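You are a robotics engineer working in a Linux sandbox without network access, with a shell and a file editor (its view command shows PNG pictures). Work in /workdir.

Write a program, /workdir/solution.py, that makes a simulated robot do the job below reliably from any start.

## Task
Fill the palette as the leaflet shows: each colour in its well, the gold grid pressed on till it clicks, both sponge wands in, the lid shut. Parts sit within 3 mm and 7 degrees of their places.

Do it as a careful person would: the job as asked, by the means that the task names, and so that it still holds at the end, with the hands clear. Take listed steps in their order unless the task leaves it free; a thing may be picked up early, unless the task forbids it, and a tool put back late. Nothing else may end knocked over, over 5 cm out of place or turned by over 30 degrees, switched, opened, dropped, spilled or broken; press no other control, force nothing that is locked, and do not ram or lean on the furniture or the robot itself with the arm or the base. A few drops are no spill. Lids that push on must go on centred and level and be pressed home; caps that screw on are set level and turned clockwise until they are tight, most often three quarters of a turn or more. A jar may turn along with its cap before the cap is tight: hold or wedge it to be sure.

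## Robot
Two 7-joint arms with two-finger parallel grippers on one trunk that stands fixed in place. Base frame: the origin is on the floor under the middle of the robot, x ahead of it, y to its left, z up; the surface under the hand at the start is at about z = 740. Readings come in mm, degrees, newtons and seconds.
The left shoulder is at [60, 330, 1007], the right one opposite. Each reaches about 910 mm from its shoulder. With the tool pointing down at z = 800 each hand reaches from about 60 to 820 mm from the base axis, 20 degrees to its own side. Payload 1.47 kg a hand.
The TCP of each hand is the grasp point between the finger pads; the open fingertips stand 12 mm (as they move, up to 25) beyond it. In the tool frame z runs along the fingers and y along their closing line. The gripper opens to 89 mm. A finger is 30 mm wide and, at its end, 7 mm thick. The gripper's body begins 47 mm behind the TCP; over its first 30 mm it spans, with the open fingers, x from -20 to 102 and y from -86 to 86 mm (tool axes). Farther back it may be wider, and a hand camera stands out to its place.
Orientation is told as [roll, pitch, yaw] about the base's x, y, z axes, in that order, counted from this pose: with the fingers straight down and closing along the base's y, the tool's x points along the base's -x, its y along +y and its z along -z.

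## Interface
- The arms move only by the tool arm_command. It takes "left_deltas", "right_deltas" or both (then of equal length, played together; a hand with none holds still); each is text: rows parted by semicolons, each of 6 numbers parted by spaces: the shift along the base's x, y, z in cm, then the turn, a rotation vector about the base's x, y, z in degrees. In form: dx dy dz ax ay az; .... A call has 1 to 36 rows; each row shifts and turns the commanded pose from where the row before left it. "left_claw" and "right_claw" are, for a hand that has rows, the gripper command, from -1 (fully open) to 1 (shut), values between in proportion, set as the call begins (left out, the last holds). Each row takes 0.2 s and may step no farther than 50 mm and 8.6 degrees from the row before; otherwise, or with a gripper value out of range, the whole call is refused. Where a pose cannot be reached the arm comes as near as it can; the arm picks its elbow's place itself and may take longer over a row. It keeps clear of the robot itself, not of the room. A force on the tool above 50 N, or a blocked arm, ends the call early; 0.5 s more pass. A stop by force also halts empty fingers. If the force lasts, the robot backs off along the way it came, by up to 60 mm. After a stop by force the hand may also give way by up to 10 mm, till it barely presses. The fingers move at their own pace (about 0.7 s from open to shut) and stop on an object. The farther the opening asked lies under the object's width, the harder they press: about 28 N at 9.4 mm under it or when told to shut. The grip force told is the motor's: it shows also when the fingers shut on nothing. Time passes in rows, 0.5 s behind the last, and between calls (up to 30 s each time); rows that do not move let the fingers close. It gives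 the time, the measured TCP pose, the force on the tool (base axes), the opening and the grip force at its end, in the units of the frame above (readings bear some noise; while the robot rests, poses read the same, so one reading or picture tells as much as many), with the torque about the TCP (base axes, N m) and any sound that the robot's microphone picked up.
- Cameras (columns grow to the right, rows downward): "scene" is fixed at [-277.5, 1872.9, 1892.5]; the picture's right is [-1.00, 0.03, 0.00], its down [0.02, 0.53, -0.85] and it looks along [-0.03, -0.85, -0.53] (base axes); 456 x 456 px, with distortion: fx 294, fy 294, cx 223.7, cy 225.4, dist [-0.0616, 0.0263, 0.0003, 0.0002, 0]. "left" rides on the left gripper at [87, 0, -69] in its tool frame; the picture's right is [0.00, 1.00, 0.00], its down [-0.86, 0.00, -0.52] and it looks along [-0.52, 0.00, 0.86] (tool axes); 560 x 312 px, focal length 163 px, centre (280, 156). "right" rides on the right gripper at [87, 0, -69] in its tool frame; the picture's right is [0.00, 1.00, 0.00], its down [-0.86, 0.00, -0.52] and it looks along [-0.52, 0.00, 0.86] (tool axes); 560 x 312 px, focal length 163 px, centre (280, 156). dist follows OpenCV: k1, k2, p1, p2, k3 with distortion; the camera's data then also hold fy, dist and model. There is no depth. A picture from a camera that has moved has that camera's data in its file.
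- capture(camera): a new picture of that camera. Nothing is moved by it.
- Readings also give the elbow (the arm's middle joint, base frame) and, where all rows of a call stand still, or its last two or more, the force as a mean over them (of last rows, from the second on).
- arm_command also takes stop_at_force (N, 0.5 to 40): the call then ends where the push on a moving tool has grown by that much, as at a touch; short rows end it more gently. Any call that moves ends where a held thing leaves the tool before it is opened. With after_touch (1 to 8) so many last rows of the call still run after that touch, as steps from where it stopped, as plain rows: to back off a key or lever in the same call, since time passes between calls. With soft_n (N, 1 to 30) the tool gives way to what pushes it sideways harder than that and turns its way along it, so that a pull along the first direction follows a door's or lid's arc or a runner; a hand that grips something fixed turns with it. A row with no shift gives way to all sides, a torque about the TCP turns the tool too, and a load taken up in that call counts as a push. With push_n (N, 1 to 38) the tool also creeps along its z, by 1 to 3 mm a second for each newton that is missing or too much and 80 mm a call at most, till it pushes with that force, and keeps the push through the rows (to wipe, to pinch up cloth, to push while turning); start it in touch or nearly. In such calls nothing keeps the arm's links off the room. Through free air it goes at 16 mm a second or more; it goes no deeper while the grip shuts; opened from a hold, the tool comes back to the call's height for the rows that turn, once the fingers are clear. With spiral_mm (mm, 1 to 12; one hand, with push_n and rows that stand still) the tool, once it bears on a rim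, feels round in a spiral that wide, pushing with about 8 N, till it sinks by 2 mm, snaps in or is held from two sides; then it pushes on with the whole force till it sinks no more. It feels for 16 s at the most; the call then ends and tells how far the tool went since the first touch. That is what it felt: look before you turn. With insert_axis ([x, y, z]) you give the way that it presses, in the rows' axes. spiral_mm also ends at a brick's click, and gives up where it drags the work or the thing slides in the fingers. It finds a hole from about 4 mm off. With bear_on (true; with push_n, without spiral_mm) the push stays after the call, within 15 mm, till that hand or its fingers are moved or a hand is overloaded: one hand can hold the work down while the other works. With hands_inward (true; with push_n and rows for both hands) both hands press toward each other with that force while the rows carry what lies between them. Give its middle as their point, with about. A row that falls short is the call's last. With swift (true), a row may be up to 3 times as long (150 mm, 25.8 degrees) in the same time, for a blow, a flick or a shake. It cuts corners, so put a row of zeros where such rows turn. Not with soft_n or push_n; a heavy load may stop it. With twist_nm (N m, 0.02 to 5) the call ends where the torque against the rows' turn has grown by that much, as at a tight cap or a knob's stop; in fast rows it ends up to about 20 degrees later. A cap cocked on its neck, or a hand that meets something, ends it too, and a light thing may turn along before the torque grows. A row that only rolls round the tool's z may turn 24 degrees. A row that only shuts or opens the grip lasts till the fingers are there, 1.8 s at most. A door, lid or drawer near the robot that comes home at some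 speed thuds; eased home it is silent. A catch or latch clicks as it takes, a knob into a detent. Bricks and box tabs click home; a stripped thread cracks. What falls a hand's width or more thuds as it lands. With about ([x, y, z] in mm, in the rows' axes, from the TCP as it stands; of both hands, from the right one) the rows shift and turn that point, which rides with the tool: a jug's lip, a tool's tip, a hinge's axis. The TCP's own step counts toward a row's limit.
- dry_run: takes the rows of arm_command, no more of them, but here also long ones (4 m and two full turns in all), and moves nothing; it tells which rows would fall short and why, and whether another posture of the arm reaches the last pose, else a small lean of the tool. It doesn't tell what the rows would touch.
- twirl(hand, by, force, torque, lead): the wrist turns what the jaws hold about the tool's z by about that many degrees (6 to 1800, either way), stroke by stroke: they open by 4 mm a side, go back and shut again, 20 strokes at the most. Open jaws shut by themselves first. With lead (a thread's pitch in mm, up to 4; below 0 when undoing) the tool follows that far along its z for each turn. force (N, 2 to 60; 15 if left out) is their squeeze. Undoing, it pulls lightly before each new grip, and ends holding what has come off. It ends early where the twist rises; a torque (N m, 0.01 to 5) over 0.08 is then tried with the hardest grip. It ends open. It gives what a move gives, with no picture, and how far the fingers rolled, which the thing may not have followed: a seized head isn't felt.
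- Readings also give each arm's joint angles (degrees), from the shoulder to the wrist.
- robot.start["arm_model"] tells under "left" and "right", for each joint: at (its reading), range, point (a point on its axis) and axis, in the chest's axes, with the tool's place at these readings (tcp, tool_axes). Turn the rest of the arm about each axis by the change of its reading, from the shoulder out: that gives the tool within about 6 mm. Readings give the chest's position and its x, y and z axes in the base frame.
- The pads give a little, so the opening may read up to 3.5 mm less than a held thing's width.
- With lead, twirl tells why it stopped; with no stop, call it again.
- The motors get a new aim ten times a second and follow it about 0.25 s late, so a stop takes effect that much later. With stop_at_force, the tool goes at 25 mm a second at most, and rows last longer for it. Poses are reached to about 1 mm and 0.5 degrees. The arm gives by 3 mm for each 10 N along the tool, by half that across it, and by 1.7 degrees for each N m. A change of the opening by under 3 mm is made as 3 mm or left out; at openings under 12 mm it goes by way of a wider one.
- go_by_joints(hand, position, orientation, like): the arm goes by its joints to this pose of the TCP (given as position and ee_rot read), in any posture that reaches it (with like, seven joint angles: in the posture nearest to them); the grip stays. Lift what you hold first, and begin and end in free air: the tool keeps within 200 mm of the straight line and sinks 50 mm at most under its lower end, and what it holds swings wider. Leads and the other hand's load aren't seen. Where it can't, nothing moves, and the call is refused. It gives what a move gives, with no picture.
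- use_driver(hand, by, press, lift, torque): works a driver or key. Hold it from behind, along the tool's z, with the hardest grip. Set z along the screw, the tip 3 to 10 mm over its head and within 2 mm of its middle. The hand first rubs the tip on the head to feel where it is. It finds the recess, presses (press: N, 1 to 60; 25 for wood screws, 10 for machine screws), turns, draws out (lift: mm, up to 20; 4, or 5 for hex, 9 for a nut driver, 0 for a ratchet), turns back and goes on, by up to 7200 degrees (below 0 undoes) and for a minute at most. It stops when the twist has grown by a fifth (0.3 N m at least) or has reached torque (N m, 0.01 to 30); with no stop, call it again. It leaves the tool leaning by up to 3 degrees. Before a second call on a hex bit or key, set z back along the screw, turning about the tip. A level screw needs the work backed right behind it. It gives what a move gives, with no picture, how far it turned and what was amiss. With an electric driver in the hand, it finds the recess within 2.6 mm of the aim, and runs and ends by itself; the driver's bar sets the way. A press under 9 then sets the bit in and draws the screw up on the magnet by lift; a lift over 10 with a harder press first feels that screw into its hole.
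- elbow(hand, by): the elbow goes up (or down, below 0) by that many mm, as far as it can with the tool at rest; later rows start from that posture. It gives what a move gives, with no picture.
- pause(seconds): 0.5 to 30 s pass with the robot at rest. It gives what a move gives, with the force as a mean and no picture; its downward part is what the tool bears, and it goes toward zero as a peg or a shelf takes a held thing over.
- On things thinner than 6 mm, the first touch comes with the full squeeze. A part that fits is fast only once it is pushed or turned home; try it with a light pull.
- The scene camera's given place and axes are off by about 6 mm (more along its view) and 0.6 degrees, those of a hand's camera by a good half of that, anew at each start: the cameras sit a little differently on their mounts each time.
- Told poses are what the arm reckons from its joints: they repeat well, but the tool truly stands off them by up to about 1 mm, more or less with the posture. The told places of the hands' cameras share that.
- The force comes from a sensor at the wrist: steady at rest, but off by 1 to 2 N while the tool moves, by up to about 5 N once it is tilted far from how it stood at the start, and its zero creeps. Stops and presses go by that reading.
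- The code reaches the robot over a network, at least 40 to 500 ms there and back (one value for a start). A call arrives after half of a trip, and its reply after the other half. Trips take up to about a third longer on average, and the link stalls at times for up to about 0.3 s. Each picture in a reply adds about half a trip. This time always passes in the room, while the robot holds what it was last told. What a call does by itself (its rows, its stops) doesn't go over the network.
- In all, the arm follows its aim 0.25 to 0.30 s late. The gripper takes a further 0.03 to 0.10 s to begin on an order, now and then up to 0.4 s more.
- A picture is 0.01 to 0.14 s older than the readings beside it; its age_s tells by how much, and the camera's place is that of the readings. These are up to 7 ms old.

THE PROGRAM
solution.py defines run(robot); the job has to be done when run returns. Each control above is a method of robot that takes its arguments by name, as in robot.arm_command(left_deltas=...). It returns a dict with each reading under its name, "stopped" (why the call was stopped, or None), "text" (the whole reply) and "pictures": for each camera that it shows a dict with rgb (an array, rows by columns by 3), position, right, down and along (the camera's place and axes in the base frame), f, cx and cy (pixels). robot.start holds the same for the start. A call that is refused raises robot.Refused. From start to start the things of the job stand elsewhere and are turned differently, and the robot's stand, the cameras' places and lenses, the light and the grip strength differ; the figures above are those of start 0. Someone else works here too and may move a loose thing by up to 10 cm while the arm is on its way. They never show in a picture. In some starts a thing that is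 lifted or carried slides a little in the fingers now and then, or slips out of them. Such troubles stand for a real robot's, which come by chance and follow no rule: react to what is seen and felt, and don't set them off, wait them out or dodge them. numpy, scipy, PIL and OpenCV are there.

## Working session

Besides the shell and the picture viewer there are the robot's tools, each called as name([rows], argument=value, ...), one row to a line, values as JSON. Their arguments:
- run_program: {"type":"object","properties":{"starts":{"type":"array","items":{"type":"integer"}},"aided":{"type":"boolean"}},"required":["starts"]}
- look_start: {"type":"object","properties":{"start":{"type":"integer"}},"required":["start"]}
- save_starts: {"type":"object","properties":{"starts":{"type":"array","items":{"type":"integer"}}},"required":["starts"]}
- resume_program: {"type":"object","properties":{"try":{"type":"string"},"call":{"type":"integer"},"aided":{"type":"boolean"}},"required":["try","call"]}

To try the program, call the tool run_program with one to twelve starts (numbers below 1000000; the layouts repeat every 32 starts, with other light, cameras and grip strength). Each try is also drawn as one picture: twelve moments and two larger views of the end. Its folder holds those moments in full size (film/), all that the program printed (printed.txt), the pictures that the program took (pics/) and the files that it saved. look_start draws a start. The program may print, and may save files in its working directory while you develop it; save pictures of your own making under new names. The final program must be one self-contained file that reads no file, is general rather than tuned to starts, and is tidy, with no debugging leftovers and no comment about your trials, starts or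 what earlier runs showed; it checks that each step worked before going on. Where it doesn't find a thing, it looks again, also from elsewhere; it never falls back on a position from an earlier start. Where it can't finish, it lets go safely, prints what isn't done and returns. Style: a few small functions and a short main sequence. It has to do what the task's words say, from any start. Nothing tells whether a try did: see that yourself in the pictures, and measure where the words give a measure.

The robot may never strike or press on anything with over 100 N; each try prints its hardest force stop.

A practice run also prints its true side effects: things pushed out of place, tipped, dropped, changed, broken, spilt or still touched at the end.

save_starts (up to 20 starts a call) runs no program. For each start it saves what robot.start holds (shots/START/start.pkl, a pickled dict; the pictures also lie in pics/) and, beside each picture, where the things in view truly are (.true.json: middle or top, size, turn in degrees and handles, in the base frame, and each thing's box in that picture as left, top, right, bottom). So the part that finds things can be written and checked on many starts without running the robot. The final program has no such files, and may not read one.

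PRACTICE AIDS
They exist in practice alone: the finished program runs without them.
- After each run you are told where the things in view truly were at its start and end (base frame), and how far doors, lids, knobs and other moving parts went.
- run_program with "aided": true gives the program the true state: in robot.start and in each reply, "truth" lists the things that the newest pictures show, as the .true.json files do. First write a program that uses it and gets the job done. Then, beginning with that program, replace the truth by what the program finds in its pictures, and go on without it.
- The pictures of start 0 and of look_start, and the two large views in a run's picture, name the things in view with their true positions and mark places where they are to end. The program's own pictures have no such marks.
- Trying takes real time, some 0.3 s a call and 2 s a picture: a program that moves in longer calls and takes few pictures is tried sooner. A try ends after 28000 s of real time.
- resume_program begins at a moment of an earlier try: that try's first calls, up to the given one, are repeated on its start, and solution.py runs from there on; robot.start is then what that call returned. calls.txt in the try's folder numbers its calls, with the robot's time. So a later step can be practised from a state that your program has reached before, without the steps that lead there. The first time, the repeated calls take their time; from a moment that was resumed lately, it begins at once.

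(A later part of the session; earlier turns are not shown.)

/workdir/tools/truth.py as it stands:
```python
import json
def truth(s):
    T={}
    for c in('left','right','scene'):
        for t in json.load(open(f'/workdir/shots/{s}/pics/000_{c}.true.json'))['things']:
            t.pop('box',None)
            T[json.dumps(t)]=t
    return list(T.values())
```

View /workdir/view/a2111.png

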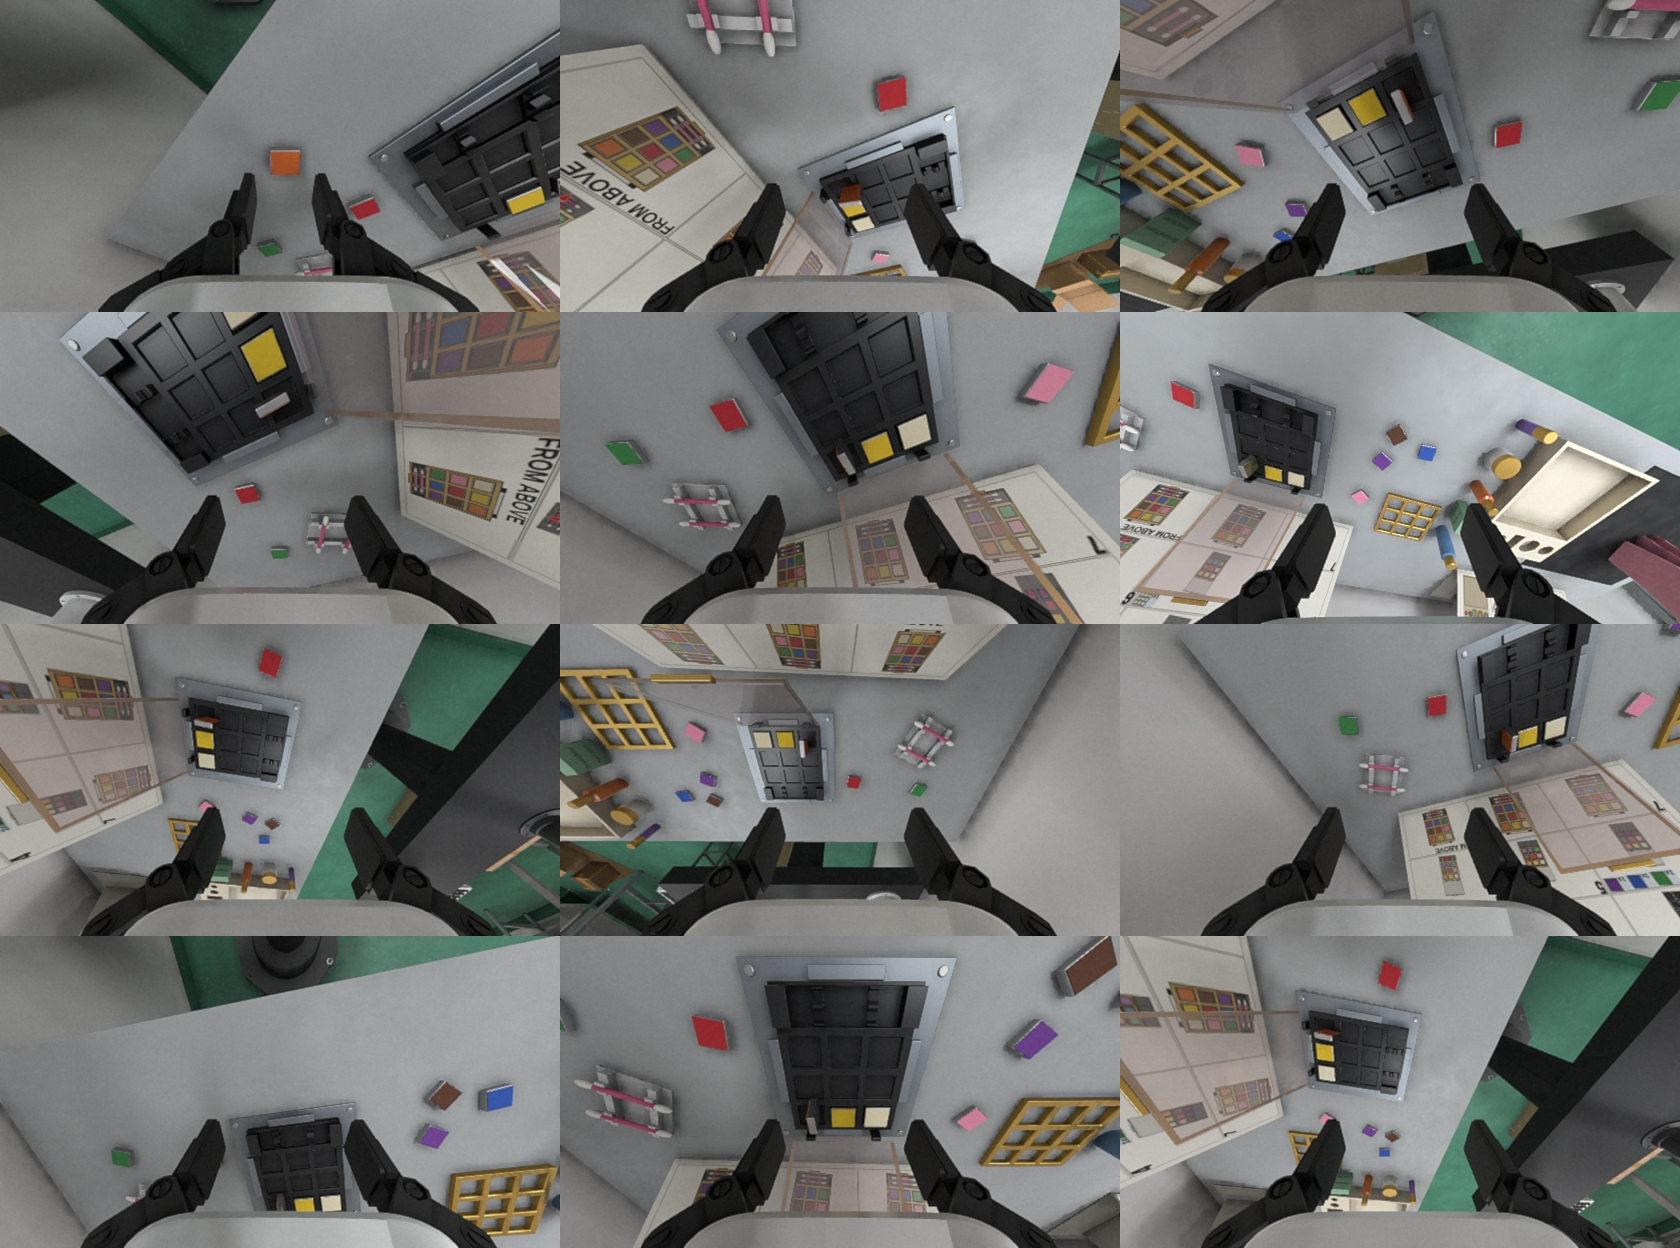

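```bash
cd /workdir && grep -n "^def \|^class " core.py | sed -n 1,70p; sed -n '/^def likeness/,/^# ---- The hands/p' core.py | head -260
```

```text
30:class Trouble(Exception):
34:class Stuck(Exception):
40:def turn(*vector):
44:def dot(first, second):
48:def unit(vectors):
52:def wrap(angle, period=360.0):
56:def at(place, x=0.0, y=0.0, z=0.0):
61:def make_pose(point, yaw, lean=(0.0, 0.0)):
65:def axes_of(pose):
72:def tip_of(opening):
77:def hand_blocks(opening):
88:class View:
162:def mesh(place, half_x, half_y, step):
174:def merged(views, marks, points):
184:def best_match(marks, points, pattern, yaws, reach=132, allowed=True):
201:def case_pattern(x, y):
206:def spot_case(views):
222:def unlikeness(tones, shade, ceiling):
236:def likeness(view, name):
243:def greyness(tones):
248:def name_of(tone, ceiling):
255:def in_local(place, points):
259:def on_bench(case, point):
265:def fit_pan(view, guess, colour):
292:def find_pans(view, case, colours=COLOURS, height=TABLE + PAN_HEIGHT):
310:def calibrate(views, sightings):
331:def edge_marks(x, y, z=0.0, sides="+x -x +y -y"):
349:def edge_shifts(view, pose, edges, quality, span):
363:def fit_edges(views, place, edges, quality, level=True):
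382:def grid_pattern(x, y):
388:def find_grid(views, case, height=TABLE + 8):
400:def oblong_pattern(half_x, half_y):
411:def sweep(views, marks, near, allowed, pattern, reach, yaws, least, rise=2):
420:def find_upright(views, marks, near, allowed):
432:def pinkness(tones):
437:def fit_wand(view, guess):
456:def find_wands(view, case, height=TABLE + 15):
467:def find_leaflet(views, case):
482:def colour_ends(view, point, direction, half_width):
495:def lid_edge(case, angle, y=0.0):
499:def lid_angle(view, case):
512:def posture(side, poses):
532:def within_reach(side, poses, least_slack=8.0):
537:def middle_yaw(side, points):
543:def for_arm(side, pose):
549:def elbow_up(side, pose):
555:def between(start, goal, stride=40.0):
562:def along(poses, stride=40.0):
566:def block(place, x, y, z, axes=None):
573:def gaps(poses, parts, boxes):
588:def wrist_gaps(side, poses, boxes):
595:class Arm:
638:class Hand:
780:class Grip(NamedTuple):
798:def at_fingertips(width, depth, tilt=0.0, aside=4.0):
803:class Part:
858:class Pan(Part):
909:class Grid(Part):
930:class Wand(Part):
965:class Bench:
1210:def find_case(robot, hands):
1222:def tour(bench, stops):
1234:def survey(bench):
1252:def look_round(bench, part, near):
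1260:def look_for(bench, part):
1277:def sight(bench, hand, part, distance, angle):
1287:def reach_down(hand, part, grip, place):
1302:def take(bench, part):
1327:def release(hand, grip, place):
1335:def set_down(bench, hand, grip, spot):
def likeness(view, name):
    """From -1 to 1: how much nearer a view's tones are to one shade than to any other."""
    own = unlikeness(view.tone, SHADES[name], view.ceiling)
    other = np.min([unlikeness(view.tone, shade, view.ceiling) for key, shade in SHADES.items() if key != name], 0)
    return (other - own) / np.maximum(other + own, 0.1)


def greyness(tones):
    """High on light grey things like a pan's back, low on dark and coloured ones."""
    return np.clip(tones.mean(-1) - np.ptp(tones, axis=-1), -0.5, 0.25)


def name_of(tone, ceiling):
    """The pan colour that a tone is, or None."""
    misses = {name: unlikeness(tone, shade, ceiling) for name, shade in {**COLOURS, None: (0, 0, 0)}.items()}
    name = min(misses, key=misses.get)
    return name if misses[name] < 0.15 else None


def in_local(place, points):
    return (points[..., :3] - place[:3]) @ turn(0, 0, place[3])


def on_bench(case, point):
    """Whether a point is in the working space between the bench's edge, the wall, the bottles and the leaflet."""
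    x, y, _ = np.moveaxis(in_local(case, point), -1, 0)
    return (x > -255) & (x < 215) & (y > -410) & (y < 345)


def fit_pan(view, guess, colour):
    """The place of a pan of this colour that covers the guessed point, or None."""
    points = mesh(np.array([*guess[:3], 0]), 32, 32, 0.5)
    tones, seen = view.sample(points)
    offsets = (points - guess[:3]) @ (1, 1j, 0)
    core, ring = seen & (np.abs(offsets) < 6), seen & (np.abs(np.abs(offsets) - 22) < 2)
    if not (core.any() and ring.any()):
        return None
    tints = np.exp(tones) - np.exp(tones).mean(-1, keepdims=True)
    inside, outside = np.median(tints[core], 0), np.median(tints[ring], 0)
    if np.linalg.norm(inside) <= 1.2 * np.linalg.norm(outside):
        return None
    cover = (tints - outside) @ (inside - outside) / np.sum((inside - outside) ** 2)
    patches = cv2.connectedComponents(np.uint8(cv2.GaussianBlur(cover, (0, 0), 1) > 0.5))[1]
    patch = (patches == np.median(patches[core])) & (patches > 0)
    if not 500 < patch.sum() / 4 < 900 or seen[patch].mean() < 0.97:
        return None
    middle = offsets[patch].mean()
    if abs(middle) > 7 or name_of(np.median(tones[np.abs(offsets - middle) < 7], 0), view.ceiling) != colour:
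        return None
    spokes = offsets[patch] - middle
    oblong, square = (np.sum(spokes ** power) / np.sum(np.abs(spokes) ** power) for power in (2, 4))
    if abs(oblong) > 0.16 or abs(square) < 0.2:
        return None
    return np.array([guess[0] + middle.real, guess[1] + middle.imag, guess[2], np.angle(-square, deg=True) / 4])


def find_pans(view, case, colours=COLOURS, height=TABLE + PAN_HEIGHT):
    """The pans that a view shows whole, by colour."""
    smooth, found = cv2.GaussianBlur(view.tone, (0, 0), 0.8), {}
    bare = unlikeness(smooth, (0, 0, 0), view.ceiling)
    for colour in colours:
        alike = view.free & (unlikeness(smooth, COLOURS[colour], view.ceiling) < np.minimum(bare, 0.16))
        alike = cv2.morphologyEx(alike, cv2.MORPH_OPEN, np.ones((3, 3)))
        _, _, sizes, middles = cv2.connectedComponentsWithStats(alike)
        for index in np.argsort(-sizes[1:, cv2.CC_STAT_AREA]) + 1:
            guess = view.lift(middles[index], height)
            if on_bench(case, guess) and np.linalg.norm(guess - view.eye) < 480:
                place = fit_pan(view, guess, colour)
                if place is not None:
                    found[colour] = place
                    break
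    return found


def calibrate(views, sightings):
    """Finds how the camera really sits on its hand, from pans that several of its views show."""
    names = sorted({colour for found in sightings for colour in found})
    pixels = [{colour: view.project(place[:3]) for colour, place in found.items()}
              for view, found in zip(views, sightings)]

    def misses(unknowns):
        spots = dict(zip(names, unknowns[6:].reshape(-1, 2)))
        result = [unknowns[:3] / 12, unknowns[3:6] / 1.5]
        for view, found in zip(views, pixels):
            view.set_mount(unknowns[:6])
            result += [view.project(np.r_[spots[colour], TABLE + PAN_HEIGHT]) - found[colour] for colour in found]
        return np.concatenate(result)

    spots = [np.median([found[colour][:2] for found in sightings if colour in found], 0) for colour in names]
    mount = least_squares(misses, np.r_[np.zeros(6), np.ravel(spots)], loss="cauchy", f_scale=0.5).x[:6]
    for view in views:
        view.set_mount(mount)
    return mount


def edge_marks(x, y, z=0.0, sides="+x -x +y -y"):
    """Points along some sides of a level rectangle, each with its outward direction."""
    marks = []
    for side in sides.split():
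        sign, spans = float(side[0] + "1"), (x, y) if side[1] == "x" else (y, x)
        for run in np.arange(spans[1][0] + 4, spans[1][1] - 3.9, 3.0):
            mark = np.array([[spans[0][int(sign > 0)], run, z], [sign, 0, 0]])
            marks.append((mark if side[1] == "x" else mark[:, [1, 0, 2]]).ravel())
    return np.array(marks)


WELLS = [(x, y) for x in (PITCH, 0, -PITCH) for y in (PITCH, 0, -PITCH)]
CASE_EDGES = np.vstack([edge_marks((-56, 61), (-61.1, 61.1), 0, "+y -y"), edge_marks((-91, -61), (-61, 61), 8, "+y -y")]
                       + [edge_marks((-56, 60.9), span, 0, "+x") for span in ((-62, -44), (-33, 33), (44, 62))])
OPENING_EDGES = edge_marks((-15.2, 15.2), (-15.2, 15.2)) * (1, 1, 1, -1, -1, 1)
GRID_EDGES = np.vstack([edge_marks((-61, 61), (-61, 61))] + [OPENING_EDGES + (*well, 0, 0, 0, 0) for well in WELLS])


def edge_shifts(view, pose, edges, quality, span):
    """How far out a view shows each edge mark of a thing at a pose, and how that changes with the pose."""
    axes, offsets = axes_of(pose) @ DOWN, np.arange(-span, span + 0.1, 0.25)
    arms, normals = edges[:, :3] @ axes.T, edges[:, 3:] @ axes.T
    rays = pose[:3] + arms - view.eye
    tones, seen = view.sample(pose[:3] + arms[:, None] + normals[:, None] * offsets[:, None])
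    fall = -gaussian_filter1d(np.exp(tones) @ quality, 2, axis=1, order=1, mode="nearest")
    peak = np.maximum(fall - 0.6 * fall.max(1, keepdims=True), 1e-9)
    shifts = np.where(fall.max(1) > 0.006, peak @ offsets / peak.sum(1), 50)
    pulls = normals - axes[:, 2] * dot(normals, rays) / dot(axes[:, 2], rays)
    usable = seen.all(1) & (dot(normals, rays)[:, 0] > 0)
    return shifts[usable], np.c_[pulls, np.radians(np.cross(arms, pulls))[:, [2, 0, 1]]][usable]


def fit_edges(views, place, edges, quality, level=True):
    """Refines a place by those of a thing's top edges that stand against what lies behind it, or gives None.

    The quality weighs red, green and blue so that it is higher on the thing. For a thing that need not be level,
    the height is fitted too and the lean is added to the place.
    """
    pose, free = make_pose(place, place[3]), [0, 1, 3] if level else list(range(6))
    for span in (5.0, 5.0, 2.5) if level else (8.0, 6.0, 5.0, 4.0, 2.5):
        shifts, rates = map(np.concatenate, zip(*(edge_shifts(view, pose, edges, quality, span) for view in views)))
        rates, change = rates[:, free], np.zeros(len(free))
        for scale in (4, 2, 1, 0.6, 0.6):
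            weighted = rates.T / (1 + ((shifts - rates @ change) / scale) ** 2)
            change = np.linalg.solve(weighted @ rates + 0.01 * np.eye(len(free)), weighted @ shifts)
        pose[free] += change
    agreed = np.abs(shifts - rates @ change) < 1.2
    firm = np.linalg.eigvalsh(rates[agreed].T @ rates[agreed])[0] > 2.5
    return pose[:free[-1] + 1] if firm and agreed.mean() > 0.55 else None


def grid_pattern(x, y):
    outside = np.maximum(np.abs(x), np.abs(y)) - 61
    hole = np.maximum(np.abs(wrap(x, PITCH)), np.abs(wrap(y, PITCH)))
    return [(outside < 0) * ((hole > 15) - 1.0 * (hole < 10)) - 0.5 * ((outside > 8) & (outside < 16))]


def find_grid(views, case, height=TABLE + 8):
    """The place of the gold grid if it lies level, or None."""
    points = mesh(np.array([*at(case, -20, -30)[:2], height - 3, 0]), 270, 400, 2.5)
    gold = merged(views, [np.sign(view.tone @ GOLDNESS - 0.3) for view in views], points)
    fit, place = best_match(gold, points, grid_pattern, range(0, 90, 4))
    if fit < 0.3:
        return None
    place[2] = height
    nearest = sorted(views, key=lambda view: np.linalg.norm(view.eye - place[:3]))[:3]
    return fit_edges(nearest, place, GRID_EDGES, GOLDNESS)


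def oblong_pattern(half_x, half_y):
    """A pattern with one mask for each side of a rectangle: a band inside it against a band outside."""
    def pattern(x, y):
        sides = ((x, y, half_x, half_y), (-x, y, half_x, half_y), (y, x, half_y, half_x), (-y, x, half_y, half_x))
        for out, run, half, span in sides:
            inner, outer = ((np.abs(run) < span - 1) & (out > low) & (out < high)
                            for low, high in ((max(half - 7.5, 1 - half), half - 1), (half + 0.5, half + 3.5)))
            yield inner / inner.sum() - outer / outer.sum()
    return pattern


def sweep(views, marks, near, allowed, pattern, reach, yaws, least, rise=2):
    """The place round a point where a pattern fits best, at whichever height the views agree on it, or None."""
    meshes = (mesh(np.array([*near[:2], height, 0]), reach + 120, reach + 120, rise / 2)
              for height in np.arange(TABLE + 4, TABLE + 31, rise))
    fit, place = max((best_match(merged(views, marks, points), points, pattern, yaws, reach, allowed(points))
                      for points in meshes), key=lambda match: match[0])
    return place if fit > least else None


def find_upright(views, marks, near, allowed):
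    """The place of a pan that stands or leans on its edge, with x the way that its colour faces, or None."""
    points = mesh(np.array([*near[:2], TABLE + 16, 0]), 120, 120, 1)
    shown = [cv2.blur(np.float32(merged([view], [own], points) > 0.3), (15, 15)) for view, own in zip(views, marks)]
    total = sum(shown) * allowed(points)
    if total.max() < 0.6:
        return None
    best = np.unravel_index(total.argmax(), total.shape)
    facing = sum(area[best] * unit(view.eye - points[best]) for view, area in zip(views, shown))
    return np.array([*points[best][:2], TABLE + 28, np.degrees(np.arctan2(facing[1], facing[0]))])


def pinkness(tones):
    """About 1 on a wand's handle and 0 on grey, white and gold things."""
    return np.clip(np.exp(tones) @ (1.0, -1.9, 0.9) / 0.65, 0, 1)


def fit_wand(view, guess):
    """The place of the wand whose handle passes the guessed point, with its axis as the place's z, or None."""
    points = mesh(np.array([*guess[:3], 0]), 46, 46, 0.5)
    tones, seen = view.sample(points)
    offsets, pink = (points - guess[:3]) @ (1, 1j, 0), cv2.GaussianBlur(np.float32(pinkness(tones)), (0, 0), 1)
    best = np.where(np.abs(offsets) < 5, pink, 0)
    patches = cv2.connectedComponents(np.uint8(pink > 0.5 * best.max()))[1]
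    patch = patches == patches.flat[best.argmax()]
    middle = offsets[patch].mean()
    heading = np.exp(0.5j * np.angle(np.sum((offsets[patch] - middle) ** 2)))
    spokes = (offsets[patch] - middle) / heading
    length, width = 12 ** 0.5 * spokes.real.std(), 12 ** 0.5 * spokes.imag.std()
    if best.max() < 0.3 or not (47 < length < 62 and width < 12) or seen[patch].mean() < 0.97:
        return None
    slant = (guess[:3] - view.eye) @ (1, 1j, 0) / heading / (view.eye[2] - guess[2])
    middle -= (2.5 * slant.real + 1j * slant.imag) * heading
    return np.array([guess[0] + middle.real, guess[1] + middle.imag, guess[2], np.angle(heading, deg=True)])


def find_wands(view, case, height=TABLE + 15):
    alike = view.free & (unlikeness(cv2.GaussianBlur(view.tone, (0, 0), 0.6), SHADES["handle"], view.ceiling) < 0.16)
    _, _, sizes, middles = cv2.connectedComponentsWithStats(alike)
    found = []
    for guess in view.lift(middles[1:][sizes[1:, cv2.CC_STAT_AREA] > 12], height):
        place = fit_wand(view, guess) if on_bench(case, guess) and np.linalg.norm(guess - view.eye) < 420 else None
        if place is not None and all(np.linalg.norm(place[:2] - other[:2]) > 4 for other in found):
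            found.append(place)
    return found


def find_leaflet(views, case):
    """The middle of the leaflet's foot, where the bench meets its white paper."""
    best = (-np.inf, None)
    for yaw in case[3] + np.arange(-8, 9, 2):
        points = mesh(np.array([*at(case, 230, 0, -12), yaw]), 50, 140, 2)
        rise = 0
        for view in views:
            tones, seen = view.sample(points)
            rise += np.clip(gaussian_filter1d(tones[..., 0], 1.5, axis=0, order=1), -0.05, 0.05) * (seen & seen[::-1])
        rise = rise.mean(1)
        if rise.max() > best[0]:
            best = (rise.max(), np.array([*points[rise.argmax(), 70], yaw]))
    return best[1]


def colour_ends(view, point, direction, half_width):
    """How far from a point, in a direction, the coloured face under it ends. None if it is not coloured."""
    runs, across = np.arange(-9, 9.1, 0.25), np.linspace(-half_width, half_width, 9)
    tones, _ = view.sample(point + runs[:, None, None] * direction + across[:, None] * view.tool[:, 1])
    tints = (np.exp(tones) - np.exp(tones).mean(-1, keepdims=True)).mean(1)
    inside = tints[:12].mean(0)
    if np.linalg.norm(inside) < 0.03:
        return None
    fall = -gaussian_filter1d(tints @ inside, 2, order=1, mode="nearest")
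    peak = np.maximum(fall - 0.6 * fall.max(), 1e-12)
    return peak @ runs / peak.sum()


def lid_edge(case, angle, y=0.0):
```

```bash
cd /workdir && cat tools/dv.py; echo ------; cat tools/devsol.py; echo ------; cat tools/spy.py | head -120; echo -----; cat tools/rec.py | head -80; ls -t tools | head -8
```

```text
import sys,pickle,glob,os; sys.path[:0]=['/workdir','/workdir/tools']
import numpy as np,cv2
def build():
    s='\n\n'.join(open(f).read().rstrip('\n')+'\n' for f in sorted(glob.glob('/workdir/src/p*.py')))
    if open('/workdir/core.py').read()!=s: open('/workdir/core.py','w').write(s)
build()
from core import *
from truth import truth
def pkl_view(f,mount=np.zeros(6)):
    p=pickle.load(open(f,'rb')); v=View(p,p['tcp'],p['R'],p['w'],np.array(mount,float)); v.truth=p.get('truth'); return v
def start_views(s):
    d=pickle.load(open(f'/workdir/shots/{s}/start.pkl','rb'))
    return [View(d['pictures'][h],np.array(d[h+'_position']),Rotation.from_euler('xyz',d[h+'_ee_rot'],degrees=True).as_matrix()@DOWN,d[h+'_grip_width']) for h in('left','right')]
def sheet(out,ims,cols,sc=1,labels=None):
    h=max(i.shape[0] for i in ims);w=max(i.shape[1] for i in ims);o=[]
    for k,i in enumerate(ims):
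        i=np.clip(i,0,255).astype(np.uint8)
        if i.ndim==2:i=np.dstack([i]*3)
        b=np.zeros((h,w,3),np.uint8);b[:i.shape[0],:i.shape[1]]=i
        b=cv2.resize(b,None,fx=sc,fy=sc,interpolation=cv2.INTER_CUBIC if sc>=1 else cv2.INTER_AREA)
        if labels: cv2.putText(b,str(labels[k]),(3,14),0,.5,(255,255,0),1)
        o.append(b)
    while len(o)%cols:o.append(o[0]*0)
    cv2.imwrite(out,np.vstack([np.hstack(o[i:i+cols]) for i in range(0,len(o),cols)])[...,::-1])
def case_true(s):
    for t in truth(s%32):
        c=t['centre']
        if t['name']=='palette case': return np.array([c[0]+13.5,c[1]])
    for t in truth(s%32):
        c=t['centre']
        if t['name']=='palette lid': return np.array([c[0]-109+13.5,c[1]])
        if t['name']=='balm stick': return np.array([c[0]+176+13.5,c[1]-370])
from rec import load
ORDER='cream yellow orange pink red brown green blue purple'.split()
TOURLOGS=[f'/workdir/runs/014_start{s}/log.pkl' for s in(4,7,15,17,25,26,29)]+[f'/workdir/runs/016_start{s}/log.pkl' for s in(0,8,11,21,28,47)]
def view_of(r,h,mount=np.zeros(6)):
    v=View(r['pictures'][h],np.array(r[h+'_position']),Rotation.from_euler('xyz',r[h+'_ee_rot'],degrees=True).as_matrix()@DOWN,r[h+'_grip_width'],mount); v.side=h; v.truth=r.get('truth'); return v
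def views_in(L,only=None):
    V=[]
    for n,(k,a,r) in enumerate(L):
        if 'right_position' in r: last=r
        if k=='capture' and (only is None or n in only): V.append(view_of({**last,**r},a['camera'])); V[-1].call=n
    return V
def tour(f):
    L=load(f); V=views_in(L)
    T={}
    for k,a,r in L:
        for t in r.get('truth',[]):
            n=t['name'].split()[0] if 'pan' in t['name'] else t['name']
            if n=='sponge wand':
                n='wand0' if 'wand0' not in T or np.allclose(T['wand0']['centre'],t['centre'],atol=3) else 'wand1'
            T.setdefault(n,t)
    return V,T,L[0][2]
------
import sys,time; sys.path[:0]=['/workdir','/workdir/tools']
import core, numpy as np
from rec import Rec
import spy
def run(robot):
    robot=Rec(robot); spy.install(core,robot)
    core.run(robot)
------
"""dev: notes in trace.txt on entering the steps, and truth comparisons"""
import numpy as np,time,builtins
def install(core,robot):
    t=robot.t
    def note(*a): print('#',*a,file=t,flush=True)
    def pr(*a): builtins.print(f'[{robot.n}]',*a); note('PRINT',*a)
    core.print=pr
    def fmt(x):
        if isinstance(x,np.ndarray): return str(x.round(1).tolist())
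        if isinstance(x,core.Grip): return f'G({fmt(x.anchor)},{x.twist},{x.tilt},{x.roll})'
        if isinstance(x,core.Part): return f'{x.name}@{fmt(x.place)}'
        if isinstance(x,core.Hand): return x.side
        if isinstance(x,(tuple,list)): return '('+','.join(map(fmt,x))+')'
        if isinstance(x,(core.Bench,core.View)): return '.'
        if isinstance(x,float): return f'{x:.2f}'
        return str(x)
    def wrapf(owner,name,extra=None):
        f=getattr(owner,name)
        def g(*a,**k):
            note('>',name,*map(fmt,a)); t0=time.process_time()
            r=f(*a,**k); note('<',name,fmt(r),extra(*a) if extra else '',f'cpu {time.process_time()-t0:.1f}'); return r
        setattr(owner,name,g)
    for n in 'sight take release lay_aside lower_home seat press over_lid shut_lid recover lid_angle tip_over set_down check_pans'.split(): wrapf(core,n)
    wrapf(core,'look_for',lambda b,p:fmt(p)+' '+p.lie)
    wrapf(core,'survey',lambda b:fmt([b.case,b.leaflet,*b.parts]))
    wrapf(core.Bench,'remeasure',lambda b,*a:fmt(b.case))
    for c in(core.Pan,core.Wand): wrapf(c,'seen_held')
-----
"""dev proxy: logs every call, pickles replies for offline replay; can replay the first calls of a log"""
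import pickle,time,numpy as np
class Rec:
    def __init__(s,robot,name='log.pkl',replay=None,upto=0):
        s._r=robot; s.Refused=robot.Refused; s.f=open(name,'wb'); s.n=0; s.t=open('trace.txt','w')
        s.old=load(f'/workdir/runs/{replay}/log.pkl')[:upto+1] if replay else []
        s.start=s.old[0][2] if replay else robot.start; s.upto=upto; s.last=None
        pickle.dump(('start',{},s.start),s.f)
    def __getattr__(s,k):
        def call(**a):
            if s.n<s.upto:
                k0,a0,r=s.old[s.n+1]
                assert k0==k,(s.n+1,k0,k)
            else: r=getattr(s._r,k)(**a)
            s.n+=1; s.last=r
            pickle.dump((k,a,r),s.f); s.f.flush()
            h=a.get('hand') or a.get('camera') or ('left' if 'left_deltas' in a else 'right')
            if h+'_position' in r:
                n=len(a.get(h+'_deltas','').split(';'))
                o=' '.join(f"{x.replace('stop_at_force','saf').split('_')[-1]}={round(y,2)}" for x,y in a.items() if isinstance(y,(int,float)))
                c=lambda v:str(v).replace(' ','')
                print(s.n,k[:3],h[0],n,o,r['clock'],c(r[h+'_position']),c(r[h+'_ee_rot']),'F'+c(r[h+'_contact_force']),'w',r[h+'_grip_width'],(r['stopped'] or '').replace('stopped in row','STOP')[:70],r.get('heard',''),'| J'+c([round(v) for v in r[h+'_joint angles']]),file=s.t,flush=True)
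            else: print(s.n,k,h,r.get('text','')[:200].replace('\n',' '),file=s.t,flush=True)
            return r
        return call
def load(f):
    out=[]
    with open(f,'rb') as h:
        while True:
            try: out.append(pickle.load(h))
            except (EOFError,pickle.UnpicklingError): return out
t65.py
t64.py
wandsol.py
t63.py
t62.py
t61.py
t60.py
t59.py
```

```bash
cd /workdir && sed -n 1,236p core.py; cat runs/046_start2111/pics/128_right.json
```

```text
"""Fills an eye shadow palette: nine colour pans, the gold grid, two sponge wands, then the lid.

Lengths are in mm and angles in degrees. A pose of a hand is (x, y, z, yaw, lean about x,
lean about y); a place of a thing is (x, y, z of its top, yaw), and its lean if it has one.
The case's axes start on its top in the middle well, with x toward the hinge.
"""
import itertools
from contextlib import suppress
from functools import partial
from typing import NamedTuple

import cv2
import numpy as np
from scipy.ndimage import gaussian_filter1d
from scipy.optimize import least_squares
from scipy.spatial.transform import Rotation

DOWN = np.diag([-1.0, 1.0, -1.0])
SHOULDERS = {"left": np.array([60.0, 330.0, 1007.0]), "right": np.array([60.0, -330.0, 1007.0])}
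TABLE = 740.0
CASE_TOP = TABLE + 12
PAN_HEIGHT = 8.0
PITCH = 38.0
OPEN = 89.0
HINGE = np.array([65.5, 0.0, 10.0])
LID_LENGTH = 165.0
LID_OPEN, LID_UPRIGHT = 112.0, 81.0


class Trouble(Exception):
    """A step went wrong and may be tried anew; the message says what."""


class Stuck(Exception):
    """The job can't be finished; the message says why."""


# ---- Geometry and cameras ----

def turn(*vector):
    return Rotation.from_rotvec(vector, degrees=True).as_matrix()


def dot(first, second):
    return (first * second).sum(-1, keepdims=True)


def unit(vectors):
    return vectors / np.linalg.norm(vectors, axis=-1, keepdims=True)


def wrap(angle, period=360.0):
    return (angle + period / 2) % period - period / 2


def at(place, x=0.0, y=0.0, z=0.0):
    """The point that lies at x, y, z in the axes of a place."""
    return place[:3] + turn(0, 0, place[3]) @ (x, y, z)


def make_pose(point, yaw, lean=(0.0, 0.0)):
    return np.array([*point[:3], yaw, *lean[:2]], float)


def axes_of(pose):
    """The tool's axes at one pose or at many."""
    angles = np.reshape(pose, (-1, 6))[:, [4, 5, 3]]
    lean, yaw = (Rotation.from_rotvec(angles * part, degrees=True) for part in ((1, 1, 0), (0, 0, 1)))
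    return ((lean * yaw).as_matrix() @ DOWN).reshape(*np.shape(pose)[:-1], 3, 3)


def tip_of(opening):
    """How far the fingertips stand beyond the TCP."""
    return np.interp(opening, (0, 8, 28, 36, 45, 60, 89), (24.7, 25.2, 25.4, 24.8, 24.0, 21.4, 12.9))


def hand_blocks(opening):
    """The hand as blocks (x from, to, y from, to, z from, to) in the tool's axes."""
    half, tip = opening / 2, tip_of(opening)
    finger = [(-15, 15, half, half + width, tip - back, tip - front)
              for width, front, back in ((8, 0, 12), (12, 12, 38), (19, 38, 54), (32, 54, 62), (46, 62, 105))]
    mirrored = [(a, b, -d, -c, e, f) for a, b, c, d, e, f in finger]
    body = [(-25, 25, -53, 53, -85, -47), (-37, 37, -53, 53, -135, -85), (-55, -35, -17, 17, -120, -80),
            (20, 108, -17, 17, -100, -64), (-41, 41, -24, 24, -290, -135), (-24, 24, -41, 41, -290, -135)]
    return np.array(finger + mirrored + body, float)


class View:
    """A picture of a hand's camera, with the geometry to measure in it."""

    def __init__(self, picture, tcp, tool, opening, mount=np.zeros(6)):
        self.rgb = np.asarray(picture["rgb"], np.float32)
        self.told = np.array(picture["position"], float)
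        self.told_axes = np.array([picture["right"], picture["down"], picture["along"]], float).T
        self.focal, self.middle = picture["f"], np.array([picture["cx"], picture["cy"]]) - 0.5
        self.tcp, self.tool, self.opening = tcp, tool, opening
        self.set_mount(mount)
        self.free = self.beside_hand()
        bench = self.bench_colour() + 8
        self.tone, self.ceiling = np.log((self.rgb + 8) / bench), np.log(255 / bench)

    def set_mount(self, mount):
        """Corrects the camera's told place by a shift and a turn in its own axes."""
        self.eye = self.told + self.told_axes @ mount[:3]
        self.axes = self.told_axes @ turn(*mount[3:])

    def project(self, points):
        local = (points - self.eye) @ self.axes
        return self.middle + self.focal * local[..., :2] / np.maximum(local[..., 2:], 1e-3)

    def lift(self, pixels, height):
        """Where the rays through pixels meet a level plane."""
        flat = (np.asarray(pixels, float) - self.middle) / self.focal
        rays = np.concatenate([flat, np.ones_like(flat[..., :1])], -1) @ self.axes.T
        return self.eye + rays * (height - self.eye[2]) / np.minimum(rays[..., 2:], -1e-3)

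    def beside_hand(self):
        """1 in the pixels that the hand does not hide, else 0."""
        free = np.ones(self.rgb.shape[:2], np.uint8)
        for block in hand_blocks(self.opening)[:11]:
            corners = np.array(list(itertools.product(*block.reshape(3, 2))))
            pixels = self.project(self.tcp + corners @ self.tool.T)
            cv2.fillConvexPoly(free, cv2.convexHull(pixels.round().astype(np.int32)), 0)
        return free

    def rays(self):
        """For each pixel, the way from the camera to the bench."""
        return self.lift(np.stack(np.indices(self.free.shape)[::-1], -1), TABLE) - self.eye

    def blank(self, boxes):
        """Takes the pixels that show any of the boxes out of sight."""
        rays = self.rays()
        for middle, axes, half in boxes:
            faces = (middle - self.eye) @ axes + np.outer((-1, 1), half + 4)
            crossings = faces[:, None, None] / (rays @ axes + 1e-9)
            enter, leave = crossings.min(0).max(-1), crossings.max(0).min(-1)
            self.free[np.maximum(enter, 0) < np.minimum(leave, 1)] = 0

    def bench_colour(self):
        """The colour of the bare bench: the commonest tint among the lighter pixels that show it."""
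        near = (self.free > 0) & (np.linalg.norm(self.rays(), axis=-1) < 2.2 * (self.eye[2] - TABLE) + 60)
        colours = self.rgb[::3, ::3][near[::3, ::3]]
        colours = colours[colours.sum(1) > 0.6 * np.percentile(colours.sum(1), 80)]
        logs = np.log(colours + 8)
        tints = logs - logs.mean(1, keepdims=True)
        apart = np.linalg.norm(tints - np.median(tints, 0), axis=1)
        return np.median(colours[apart <= np.median(apart)], 0)

    def sample(self, points, marks=None):
        """The tones (log colour against the bench's) or other marks at a mesh of points, and which are in sight."""
        pixels = self.project(points).astype(np.float32)
        values = cv2.remap(self.tone if marks is None else np.float32(marks), pixels, None, cv2.INTER_LINEAR)
        seen = cv2.remap(self.free, pixels, None, cv2.INTER_NEAREST) > 0
        return values, seen & ((points - self.eye) @ self.axes[:, 2] > 5)

    def dazzled_at(self, points):
        """Whether all of a mesh of points is so bright that its colour is lost."""
        tones, seen = self.sample(points)
        return bool(np.all(seen & ((tones - self.ceiling).mean(-1) > -0.05)))


def mesh(place, half_x, half_y, step):
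    """Level points round a place, x along the rows' count and y along the columns'."""
    x, y = np.meshgrid(np.arange(-half_x, half_x + step / 2, step), np.arange(-half_y, half_y + step / 2, step),
                       indexing="ij")
    return place[:3] + np.stack([x, y, 0 * x], -1) @ turn(0, 0, place[3]).T


# ---- Finding things in pictures ----

DARKNESS, GOLDNESS = np.full(3, -1 / 3), np.array([0.6, 0.4, -1.0])


def merged(views, marks, points):
    """One map of the marks of several views, at a mesh of points. The nearest view counts most."""
    total, count = 0, 1e-9
    for view, own in zip(views, marks):
        values, seen = view.sample(points, own)
        weight = seen * (100 / np.linalg.norm(points - view.eye, axis=-1)) ** 4
        total, count = total + weight * values, count + weight
    return np.float32(total / count)


def best_match(marks, points, pattern, yaws, reach=132, allowed=True):
    """How well, and at which place, a pattern fits a map of marks best.

    The pattern is a function of x and y. It gives masks, each above 0 where the marks should be high.
    """
    step = np.linalg.norm(points[1, 0] - points[0, 0])
    best = (-np.inf, None)
    for yaw in yaws:
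        local = mesh(np.array([0, 0, 0, -yaw]), reach, reach, step)
        fits = [cv2.filter2D(marks, -1, np.float32(mask / np.abs(mask).sum()), borderType=cv2.BORDER_CONSTANT)
                for mask in pattern(local[..., 0], local[..., 1])]
        fit = allowed * (np.min(fits, 0) + np.mean(fits, 0)) / 2
        if fit.max() > best[0]:
            best = (fit.max(), np.array([*points[np.unravel_index(fit.argmax(), fit.shape)], yaw]))
    return best


def case_pattern(x, y):
    outside = np.maximum(np.abs(x + 16.5) - 77.5, np.abs(y) - 61)
    return [(outside < 0) - 1.0 * ((outside > 6) & (outside < 34))]


def spot_case(views):
    """Roughly where the black case's middle well is, or None."""
    points = mesh(np.array([540, 0, CASE_TOP, 0]), 360, 480, 3)
    dark = merged(views, [np.sign(view.tone @ DARKNESS - 0.65) for view in views], points)
    fit, place = best_match(dark, points, case_pattern, range(-20, 21, 4))
    return place if fit > 0.6 else None


# The pans' tones in the leaflet's order: row by row from the hinge, each row from left to right.
COLOURS = {"cream": (0.22, 0.16, 0.01), "yellow": (0.30, 0.12, -1.03), "orange": (0.25, -0.39, -1.03),
           "pink": (0.30, -0.16, -0.01), "red": (0.03, -1.10, -0.98), "brown": (-0.48, -0.83, -1.00),
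           "green": (-0.78, -0.19, -0.69), "blue": (-0.95, -0.58, 0.03), "purple": (-0.35, -0.80, -0.14)}
SHADES = {**COLOURS, "bench": (0, 0, 0), "black": (-1.1, -1.12, -1.11), "gold": (0.1, -0.13, -0.76),
          "handle": (0.06, -0.56, -0.30)}


def unlikeness(tones, shade, ceiling):
    """How far tones are from a shade, seen directly or through the clear lid.

    Brightness counts little, and a channel at the camera's ceiling may truly be any higher.
    """
    weights, sound = np.float32(np.eye(3) - 0.28), np.float32(tones < ceiling)
    shares, nearest = sound / np.maximum(sound.sum(-1, keepdims=True), 1), np.inf
    for veil in (0, 0.36, 0.52):
        misses = tones - np.float32(np.log((1 - veil) * np.exp(shade) + veil * np.array([0.84, 0.77, 0.76])))
        misses += (1 - sound) * np.maximum(dot(misses, shares) - misses, 0)
        nearest = np.minimum(nearest, np.linalg.norm(misses @ weights, axis=-1))
    return nearest


def likeness(view, name):
{"position": [610.9, -242.5, 909.7], "right": [-0.9064, 0.4224, 0.0008], "down": [0.3622, 0.776, 0.5164], "along": [0.2175, 0.4684, -0.8564], "f": 162.6, "cx": 280.0, "cy": 156.0, "age_s": 0.131}
```

```bash
cd /workdir && sed -n 495,779p core.py
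```

```text
def lid_edge(case, angle, y=0.0):
    return at(case, *HINGE + turn(0, angle, 0) @ (-LID_LENGTH, y, 0))


def lid_angle(view, case):
    """How far the lid stands open, by the thin gold tab in the middle of its edge. None if that is not in sight."""
    angles, across = np.arange(60, 125, 0.5), np.arange(-42, 43, 4)
    tones, seen = view.sample(np.array([[lid_edge(case, angle, y) for y in across] for angle in angles]))
    gold = np.clip(tones @ GOLDNESS, 0, 0.7)
    tab, rim = ((gold * seen)[:, part].sum(1) / (seen[:, part].sum(1) + 1)
                for part in (abs(across) < 20, abs(across) > 24))
    fit = gaussian_filter1d(tab - rim, 1.5) - gaussian_filter1d(tab - rim, 10, mode="nearest")
    return angles[fit.argmax()] if fit.max() > 0.1 else None


# ---- Moving the arms ----

def posture(side, poses):
    """With the elbow up: the arm's stretch, the slack left in its last joint, and its wrist's bend down and place."""
    tool = axes_of(poses)
    fingers = tool[..., 2]
    wrist = poses[..., :3] - 247 * fingers - SHOULDERS[side]
    forearm = wrist
    for _ in range(3):
        offset = unit(forearm - fingers * dot(forearm, fingers))
        offset = offset * np.sign(dot(offset, wrist))
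        line = wrist - 76 * offset
        span = np.linalg.norm(line, axis=-1, keepdims=True)
        bend = np.arccos(np.clip((span ** 2 + 351 ** 2 - 298 ** 2) / (702 * span), -1, 1)) + 0.22
        up = unit(np.array([0, 0, 1]) - line * line[..., 2:] / span ** 2)
        forearm = np.cos(bend) * line / span - np.sin(bend) * up
    roll = np.degrees(np.arctan2(dot(np.cross(tool[..., 0], offset), fingers), dot(tool[..., 0], offset)))[..., 0]
    guess = poses[..., 3] - middle_yaw(side, poses)
    crook = np.degrees(np.arcsin(-dot(fingers, np.sin(bend) * line / span + np.cos(bend) * up)))[..., 0]
    return span[..., 0], 180 - np.abs(guess + wrap(roll - guess)), crook, SHOULDERS[side] + line


def within_reach(side, poses, least_slack=8.0):
    span, slack, crook, _ = posture(side, poses)
    return (span < 642) & (span > 190) & (slack > least_slack) & (crook > -15)


def middle_yaw(side, points):
    """The yaw at which the last joint is in the middle of its range."""
    away = points[..., :2] - SHOULDERS[side][:2]
    return np.degrees(np.arctan2(away[..., 1], away[..., 0])) + (180 if side == "left" else -180)


def for_arm(side, pose):
    """The same pose, its yaw counted so that the last joint is inside its range."""
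    middle = middle_yaw(side, pose)
    return make_pose(pose, middle + wrap(pose[3] - middle), pose[4:])


def elbow_up(side, pose):
    """Rough joint angles at a pose with the fingers down."""
    sign, middle = 1 if side == "left" else -1, middle_yaw(side, pose)
    return np.array([180 - sign * middle, 10, 0, 110, 0, 60, sign * (pose[3] - middle)])


def between(start, goal, stride=40.0):
    """Poses from behind the start to the goal, each a short row from the last."""
    change = goal - start
    count = max(np.linalg.norm(change[:3]) / stride, (abs(change[3]) + np.linalg.norm(change[4:])) / 8, 1)
    return np.linspace(start, goal, int(np.ceil(count)) + 1)[1:]


def along(poses, stride=40.0):
    return np.concatenate([between(a, b, stride) for a, b in zip(poses, poses[1:])])


def block(place, x, y, z, axes=None):
    """A box as (middle, axes, half sizes), from its spans in the axes of a place."""
    axes = turn(0, 0, place[3]) @ (np.eye(3) if axes is None else axes)
    spans = np.array([x, y, z], float)
    return place[:3] + axes @ spans.mean(1), axes, np.ptp(spans, axis=1) / 2


def gaps(poses, parts, boxes):
    """The least gap at each pose between the hand's blocks and the boxes, by separating axes."""
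    poses = np.atleast_2d(poses)
    middles, frames, halves = (np.array(column) for column in zip(*boxes))
    tool = axes_of(poses)
    ours, theirs = np.broadcast_arrays(tool.swapaxes(1, 2)[:, None], frames.swapaxes(1, 2)[None])
    crossed = unit(np.cross(ours[:, :, :, None], theirs[:, :, None]).reshape(*ours.shape[:2], 9, 3) + 1e-9)
    lines = np.concatenate([ours, theirs, crossed], 2)
    in_tool = lines @ tool[:, None]
    spans = parts.reshape(-1, 3, 2)
    apart = in_tool @ spans.mean(2).T + lines @ (poses[:, None, :3] - middles)[..., None]
    widths = np.abs(in_tool) @ np.ptp(spans, axis=2).T / 2 + np.abs(lines @ frames) @ halves[..., None]
    return (np.abs(apart) - widths).max(2).min((1, 2))


def wrist_gaps(side, poses, boxes):
    """The least gap at each pose between the wrist, taken as a ball, and the boxes."""
    wrist = posture(side, poses)[3]
    outside = [np.maximum(np.abs((wrist - middle) @ axes) - half, 0) for middle, axes, half in boxes]
    return np.linalg.norm(outside, axis=-1).min(0) - 56


class Arm:
    """The joints of an arm, to foresee where its elbow goes."""

    def __init__(self, start, side):
        model, chest = start["arm_model"][side], np.array(start["chest axes"]).T
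        self.zero, self.ranges = np.array(model["at"]), np.array(model["range"])
        self.points = np.array([*model["point"], model["tcp"]]) @ chest.T + start["chest position"]
        self.lines = unit(np.array(model["axis"]) @ chest.T)
        self.tool = chest @ np.array(model["tool_axes"]).T
        self.elbow_bound = -np.inf

    def forward(self, joints):
        """A point and the direction of each joint's axis, the TCP as the last point, and the tool's axes."""
        points, lines, tool = self.points.copy(), self.lines.copy(), self.tool
        swings = Rotation.from_rotvec(self.lines * (joints - self.zero)[:, None], degrees=True).as_matrix()
        for index in reversed(range(7)):
            points[index:] = points[index] + (points[index:] - points[index]) @ swings[index].T
            lines[index:], tool = lines[index:] @ swings[index].T, swings[index] @ tool
        return points, lines, tool

    def solve(self, joints, pose, third=None):
        """The joints at a pose nearby, reached with the least motion or with a given angle of the third."""
        goal = axes_of(pose)
        for _ in range(3 if third is None else 14):
            points, lines, tool = self.forward(joints)
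            rates = np.vstack([np.cross(lines, points[7] - points[:7]).T, lines.T])
            miss = np.r_[pose[:3] - points[7], Rotation.from_matrix(goal @ tool.T).as_rotvec()]
            if third is not None:
                rates = np.vstack([rates, np.eye(7)[2]])
                miss = np.r_[miss, np.clip(np.radians(third - joints[2]), -0.2, 0.2)]
            joints = joints + np.degrees(np.clip(np.linalg.lstsq(rates, miss, rcond=None)[0], -0.5, 0.5))
        return joints

    def good_for(self, joints, poses):
        """Through how many of the poses the joints stay in their ranges and the elbow up and off the wall."""
        for count, pose in enumerate(poses):
            joints = self.solve(joints, pose)
            inside = np.all((joints > self.ranges[:, 0] + 3) & (joints < self.ranges[:, 1] - 3))
            if not inside or abs(joints[2]) > 50 or self.forward(joints)[0][3, 1] < self.elbow_bound:
                return count
        return len(poses)


class Hand:
    """One arm with its gripper and camera."""

    def __init__(self, robot, side):
        self.robot, self.side, self.reply = robot, side, robot.start
        self.arm = Arm(robot.start, side)
        self.mount = np.zeros(6)
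        self.load = None
        self.sounds = ""
        self.aim = self.pose()

    def read(self, name):
        return np.array(self.reply[f"{self.side}_{name}"], float)

    def opening(self):
        return float(self.read("grip_width"))

    def tool(self):
        return Rotation.from_euler("xyz", self.read("ee_rot"), degrees=True).as_matrix() @ DOWN

    def pose(self):
        """The measured pose, its yaw counted on through whole turns as the last joint tells."""
        point, tool = self.read("position"), self.tool()
        sideways = np.cross((0, 0, -1), tool[:, 2])
        lean = unit(sideways + 1e-12) * np.degrees(np.arcsin(np.linalg.norm(sideways)))
        level = turn(*-lean) @ tool
        guess = middle_yaw(self.side, point) + (1 if self.side == "left" else -1) * self.read("joint angles")[6]
        return make_pose(point, guess + wrap(np.degrees(np.arctan2(-level[0, 1], level[1, 1])) - guess), lean)

    def holds(self):
        """Whether the fingers have a load, and it keeps them apart."""
        return self.load is not None and self.opening() > self.load[0].least_width

    def blocks(self, opening=None):
        return hand_blocks(self.opening() if opening is None else opening)

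    def room(self, poses, boxes, opening=None):
        """The least gap at each pose between the boxes and the hand with its load, opened as now or as given."""
        room = gaps(poses, np.vstack([self.blocks(), self.blocks(opening)]), boxes)
        room = np.minimum(room, wrist_gaps(self.side, poses, boxes))
        if self.load is None:
            return room
        part, grip = self.load
        twist, blocks = part.load(grip)
        return np.minimum(room, gaps(np.add(poses, (0, 0, 0, twist, 0, 0)), blocks, boxes))

    def rows(self, poses):
        poses = np.array([self.aim, *poses])
        axes = axes_of(poses)
        turns = Rotation.from_matrix(axes[1:] @ axes[:-1].swapaxes(1, 2)).as_rotvec(degrees=True)
        rows = np.hstack([np.diff(poses[:, :3], axis=0) / 10, turns])
        return {f"{self.side}_deltas": "; ".join(" ".join(f"{value:.4f}" for value in row) for row in rows)}

    def play(self, poses, opening=None, **options):
        """One call of the arm. Tells whether it was stopped."""
        if opening is not None:
            options[f"{self.side}_claw"] = float(np.clip(1 - opening / 44.5, -1, 1))
        try:
            self.reply = self.robot.arm_command(**self.rows(poses), **options)
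        except self.robot.Refused as refusal:
            raise Trouble(f"a move of the {self.side} hand was refused: {refusal}") from refusal
        self.sounds += str(self.reply.get("heard", ""))
        miss = self.pose() - poses[-1]
        arrived = not self.reply["stopped"] and np.abs(miss).max() < 2.5
        self.aim = poses[-1] + 0.25 * miss if arrived else self.pose()
        return bool(self.reply["stopped"])

    def follow(self, goals, opening=None, stride=40.0):
        """Goes through the goals in straight lines, and on again where the arm fell short."""
        poses = list(along([self.aim, *goals], stride))
        setbacks = 0
        while poses:
            part, poses = poses[:34], poses[34:]
            if self.play([*part, part[-1]], opening):
                raise Trouble(f"the {self.side} hand was {self.reply['stopped'].split(';')[0]}")
            if self.load and not self.holds():
                raise Trouble(f"the {self.load[0].name} has slipped out")
            if np.abs(self.aim - part[-1]).max() > 2.5:
                setbacks += 1
                if setbacks > 3:
                    raise Trouble(f"the {self.side} hand fell short of a pose")
                nearest = np.argmin([np.linalg.norm(pose - self.aim) for pose in part])
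                poses = [*between(self.aim, part[nearest], stride), *part[nearest + 1:], *poses]

    def settle(self, goal):
        """Goes to a pose nearby as exactly as the arm can."""
        self.follow([goal], stride=12.0)
        for _ in range(2):
            miss = goal - self.pose()
            if np.abs(miss[:4]).max() > 0.45:
                self.play([self.aim + miss] * 2)

    def touch(self, goal, force=3.0):
        """Creeps down toward the goal. Tells whether something was touched first; the hand then rests on it."""
        stride = max(1.5, np.linalg.norm((goal - self.aim)[:3]) / 35)
        touched = self.play(between(self.aim, goal, stride), stop_at_force=force)
        if touched:
            self.play([self.aim - (0, 0, 1.2, 0, 0, 0)])
        return touched

    def draw_back(self, distance):
        """Backs off along the fingers."""
        self.follow([self.aim - (*distance * self.tool()[:, 2], 0, 0, 0)], stride=12.0)

    def grip(self, opening):
        self.play([self.aim] * 3, opening)
        return self.opening()

    def good_for(self, poses):
        return self.arm.good_for(self.read("joint angles"), poses)

    def swivel(self, poses):
        """Swings the elbow, with the tool at rest in free air, to suit the poses that come next."""
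        rough = elbow_up(self.side, self.aim) if np.linalg.norm(self.aim[4:]) < 10 else self.read("joint angles")
        postures = [self.arm.solve(rough, self.aim, third) for third in (0, -12, 12, -25, 25, -40, 40)]
        joints = max(postures, key=lambda joints: self.arm.good_for(joints, [self.aim, *poses]))
        try:
            self.reply = self.robot.go_by_joints(hand=self.side, position=self.read("position").tolist(),
                                                 orientation=self.read("ee_rot").tolist(), like=joints.tolist())
        except self.robot.Refused:
            return
        self.aim = self.pose()

    def prepare(self, goals):
        """Swings the elbow beforehand if it would come to an end on the way through the goals."""
        poses = along([self.aim, *goals], 15.0)
        if self.good_for(poses) < len(poses):
            self.swivel(poses)

    def view_of(self, reply):
        return View(reply["pictures"][self.side], self.read("position"), self.tool(), self.opening(), self.mount)

    def look(self):
        return self.view_of(self.robot.capture(camera=self.side))


# ---- The parts ----

HOVER, CLEARANCE = 34.0, 15.0
FLAT, ASKEW, FACE_DOWN, UPRIGHT = "flat", "askew", "face down", "upright"
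```

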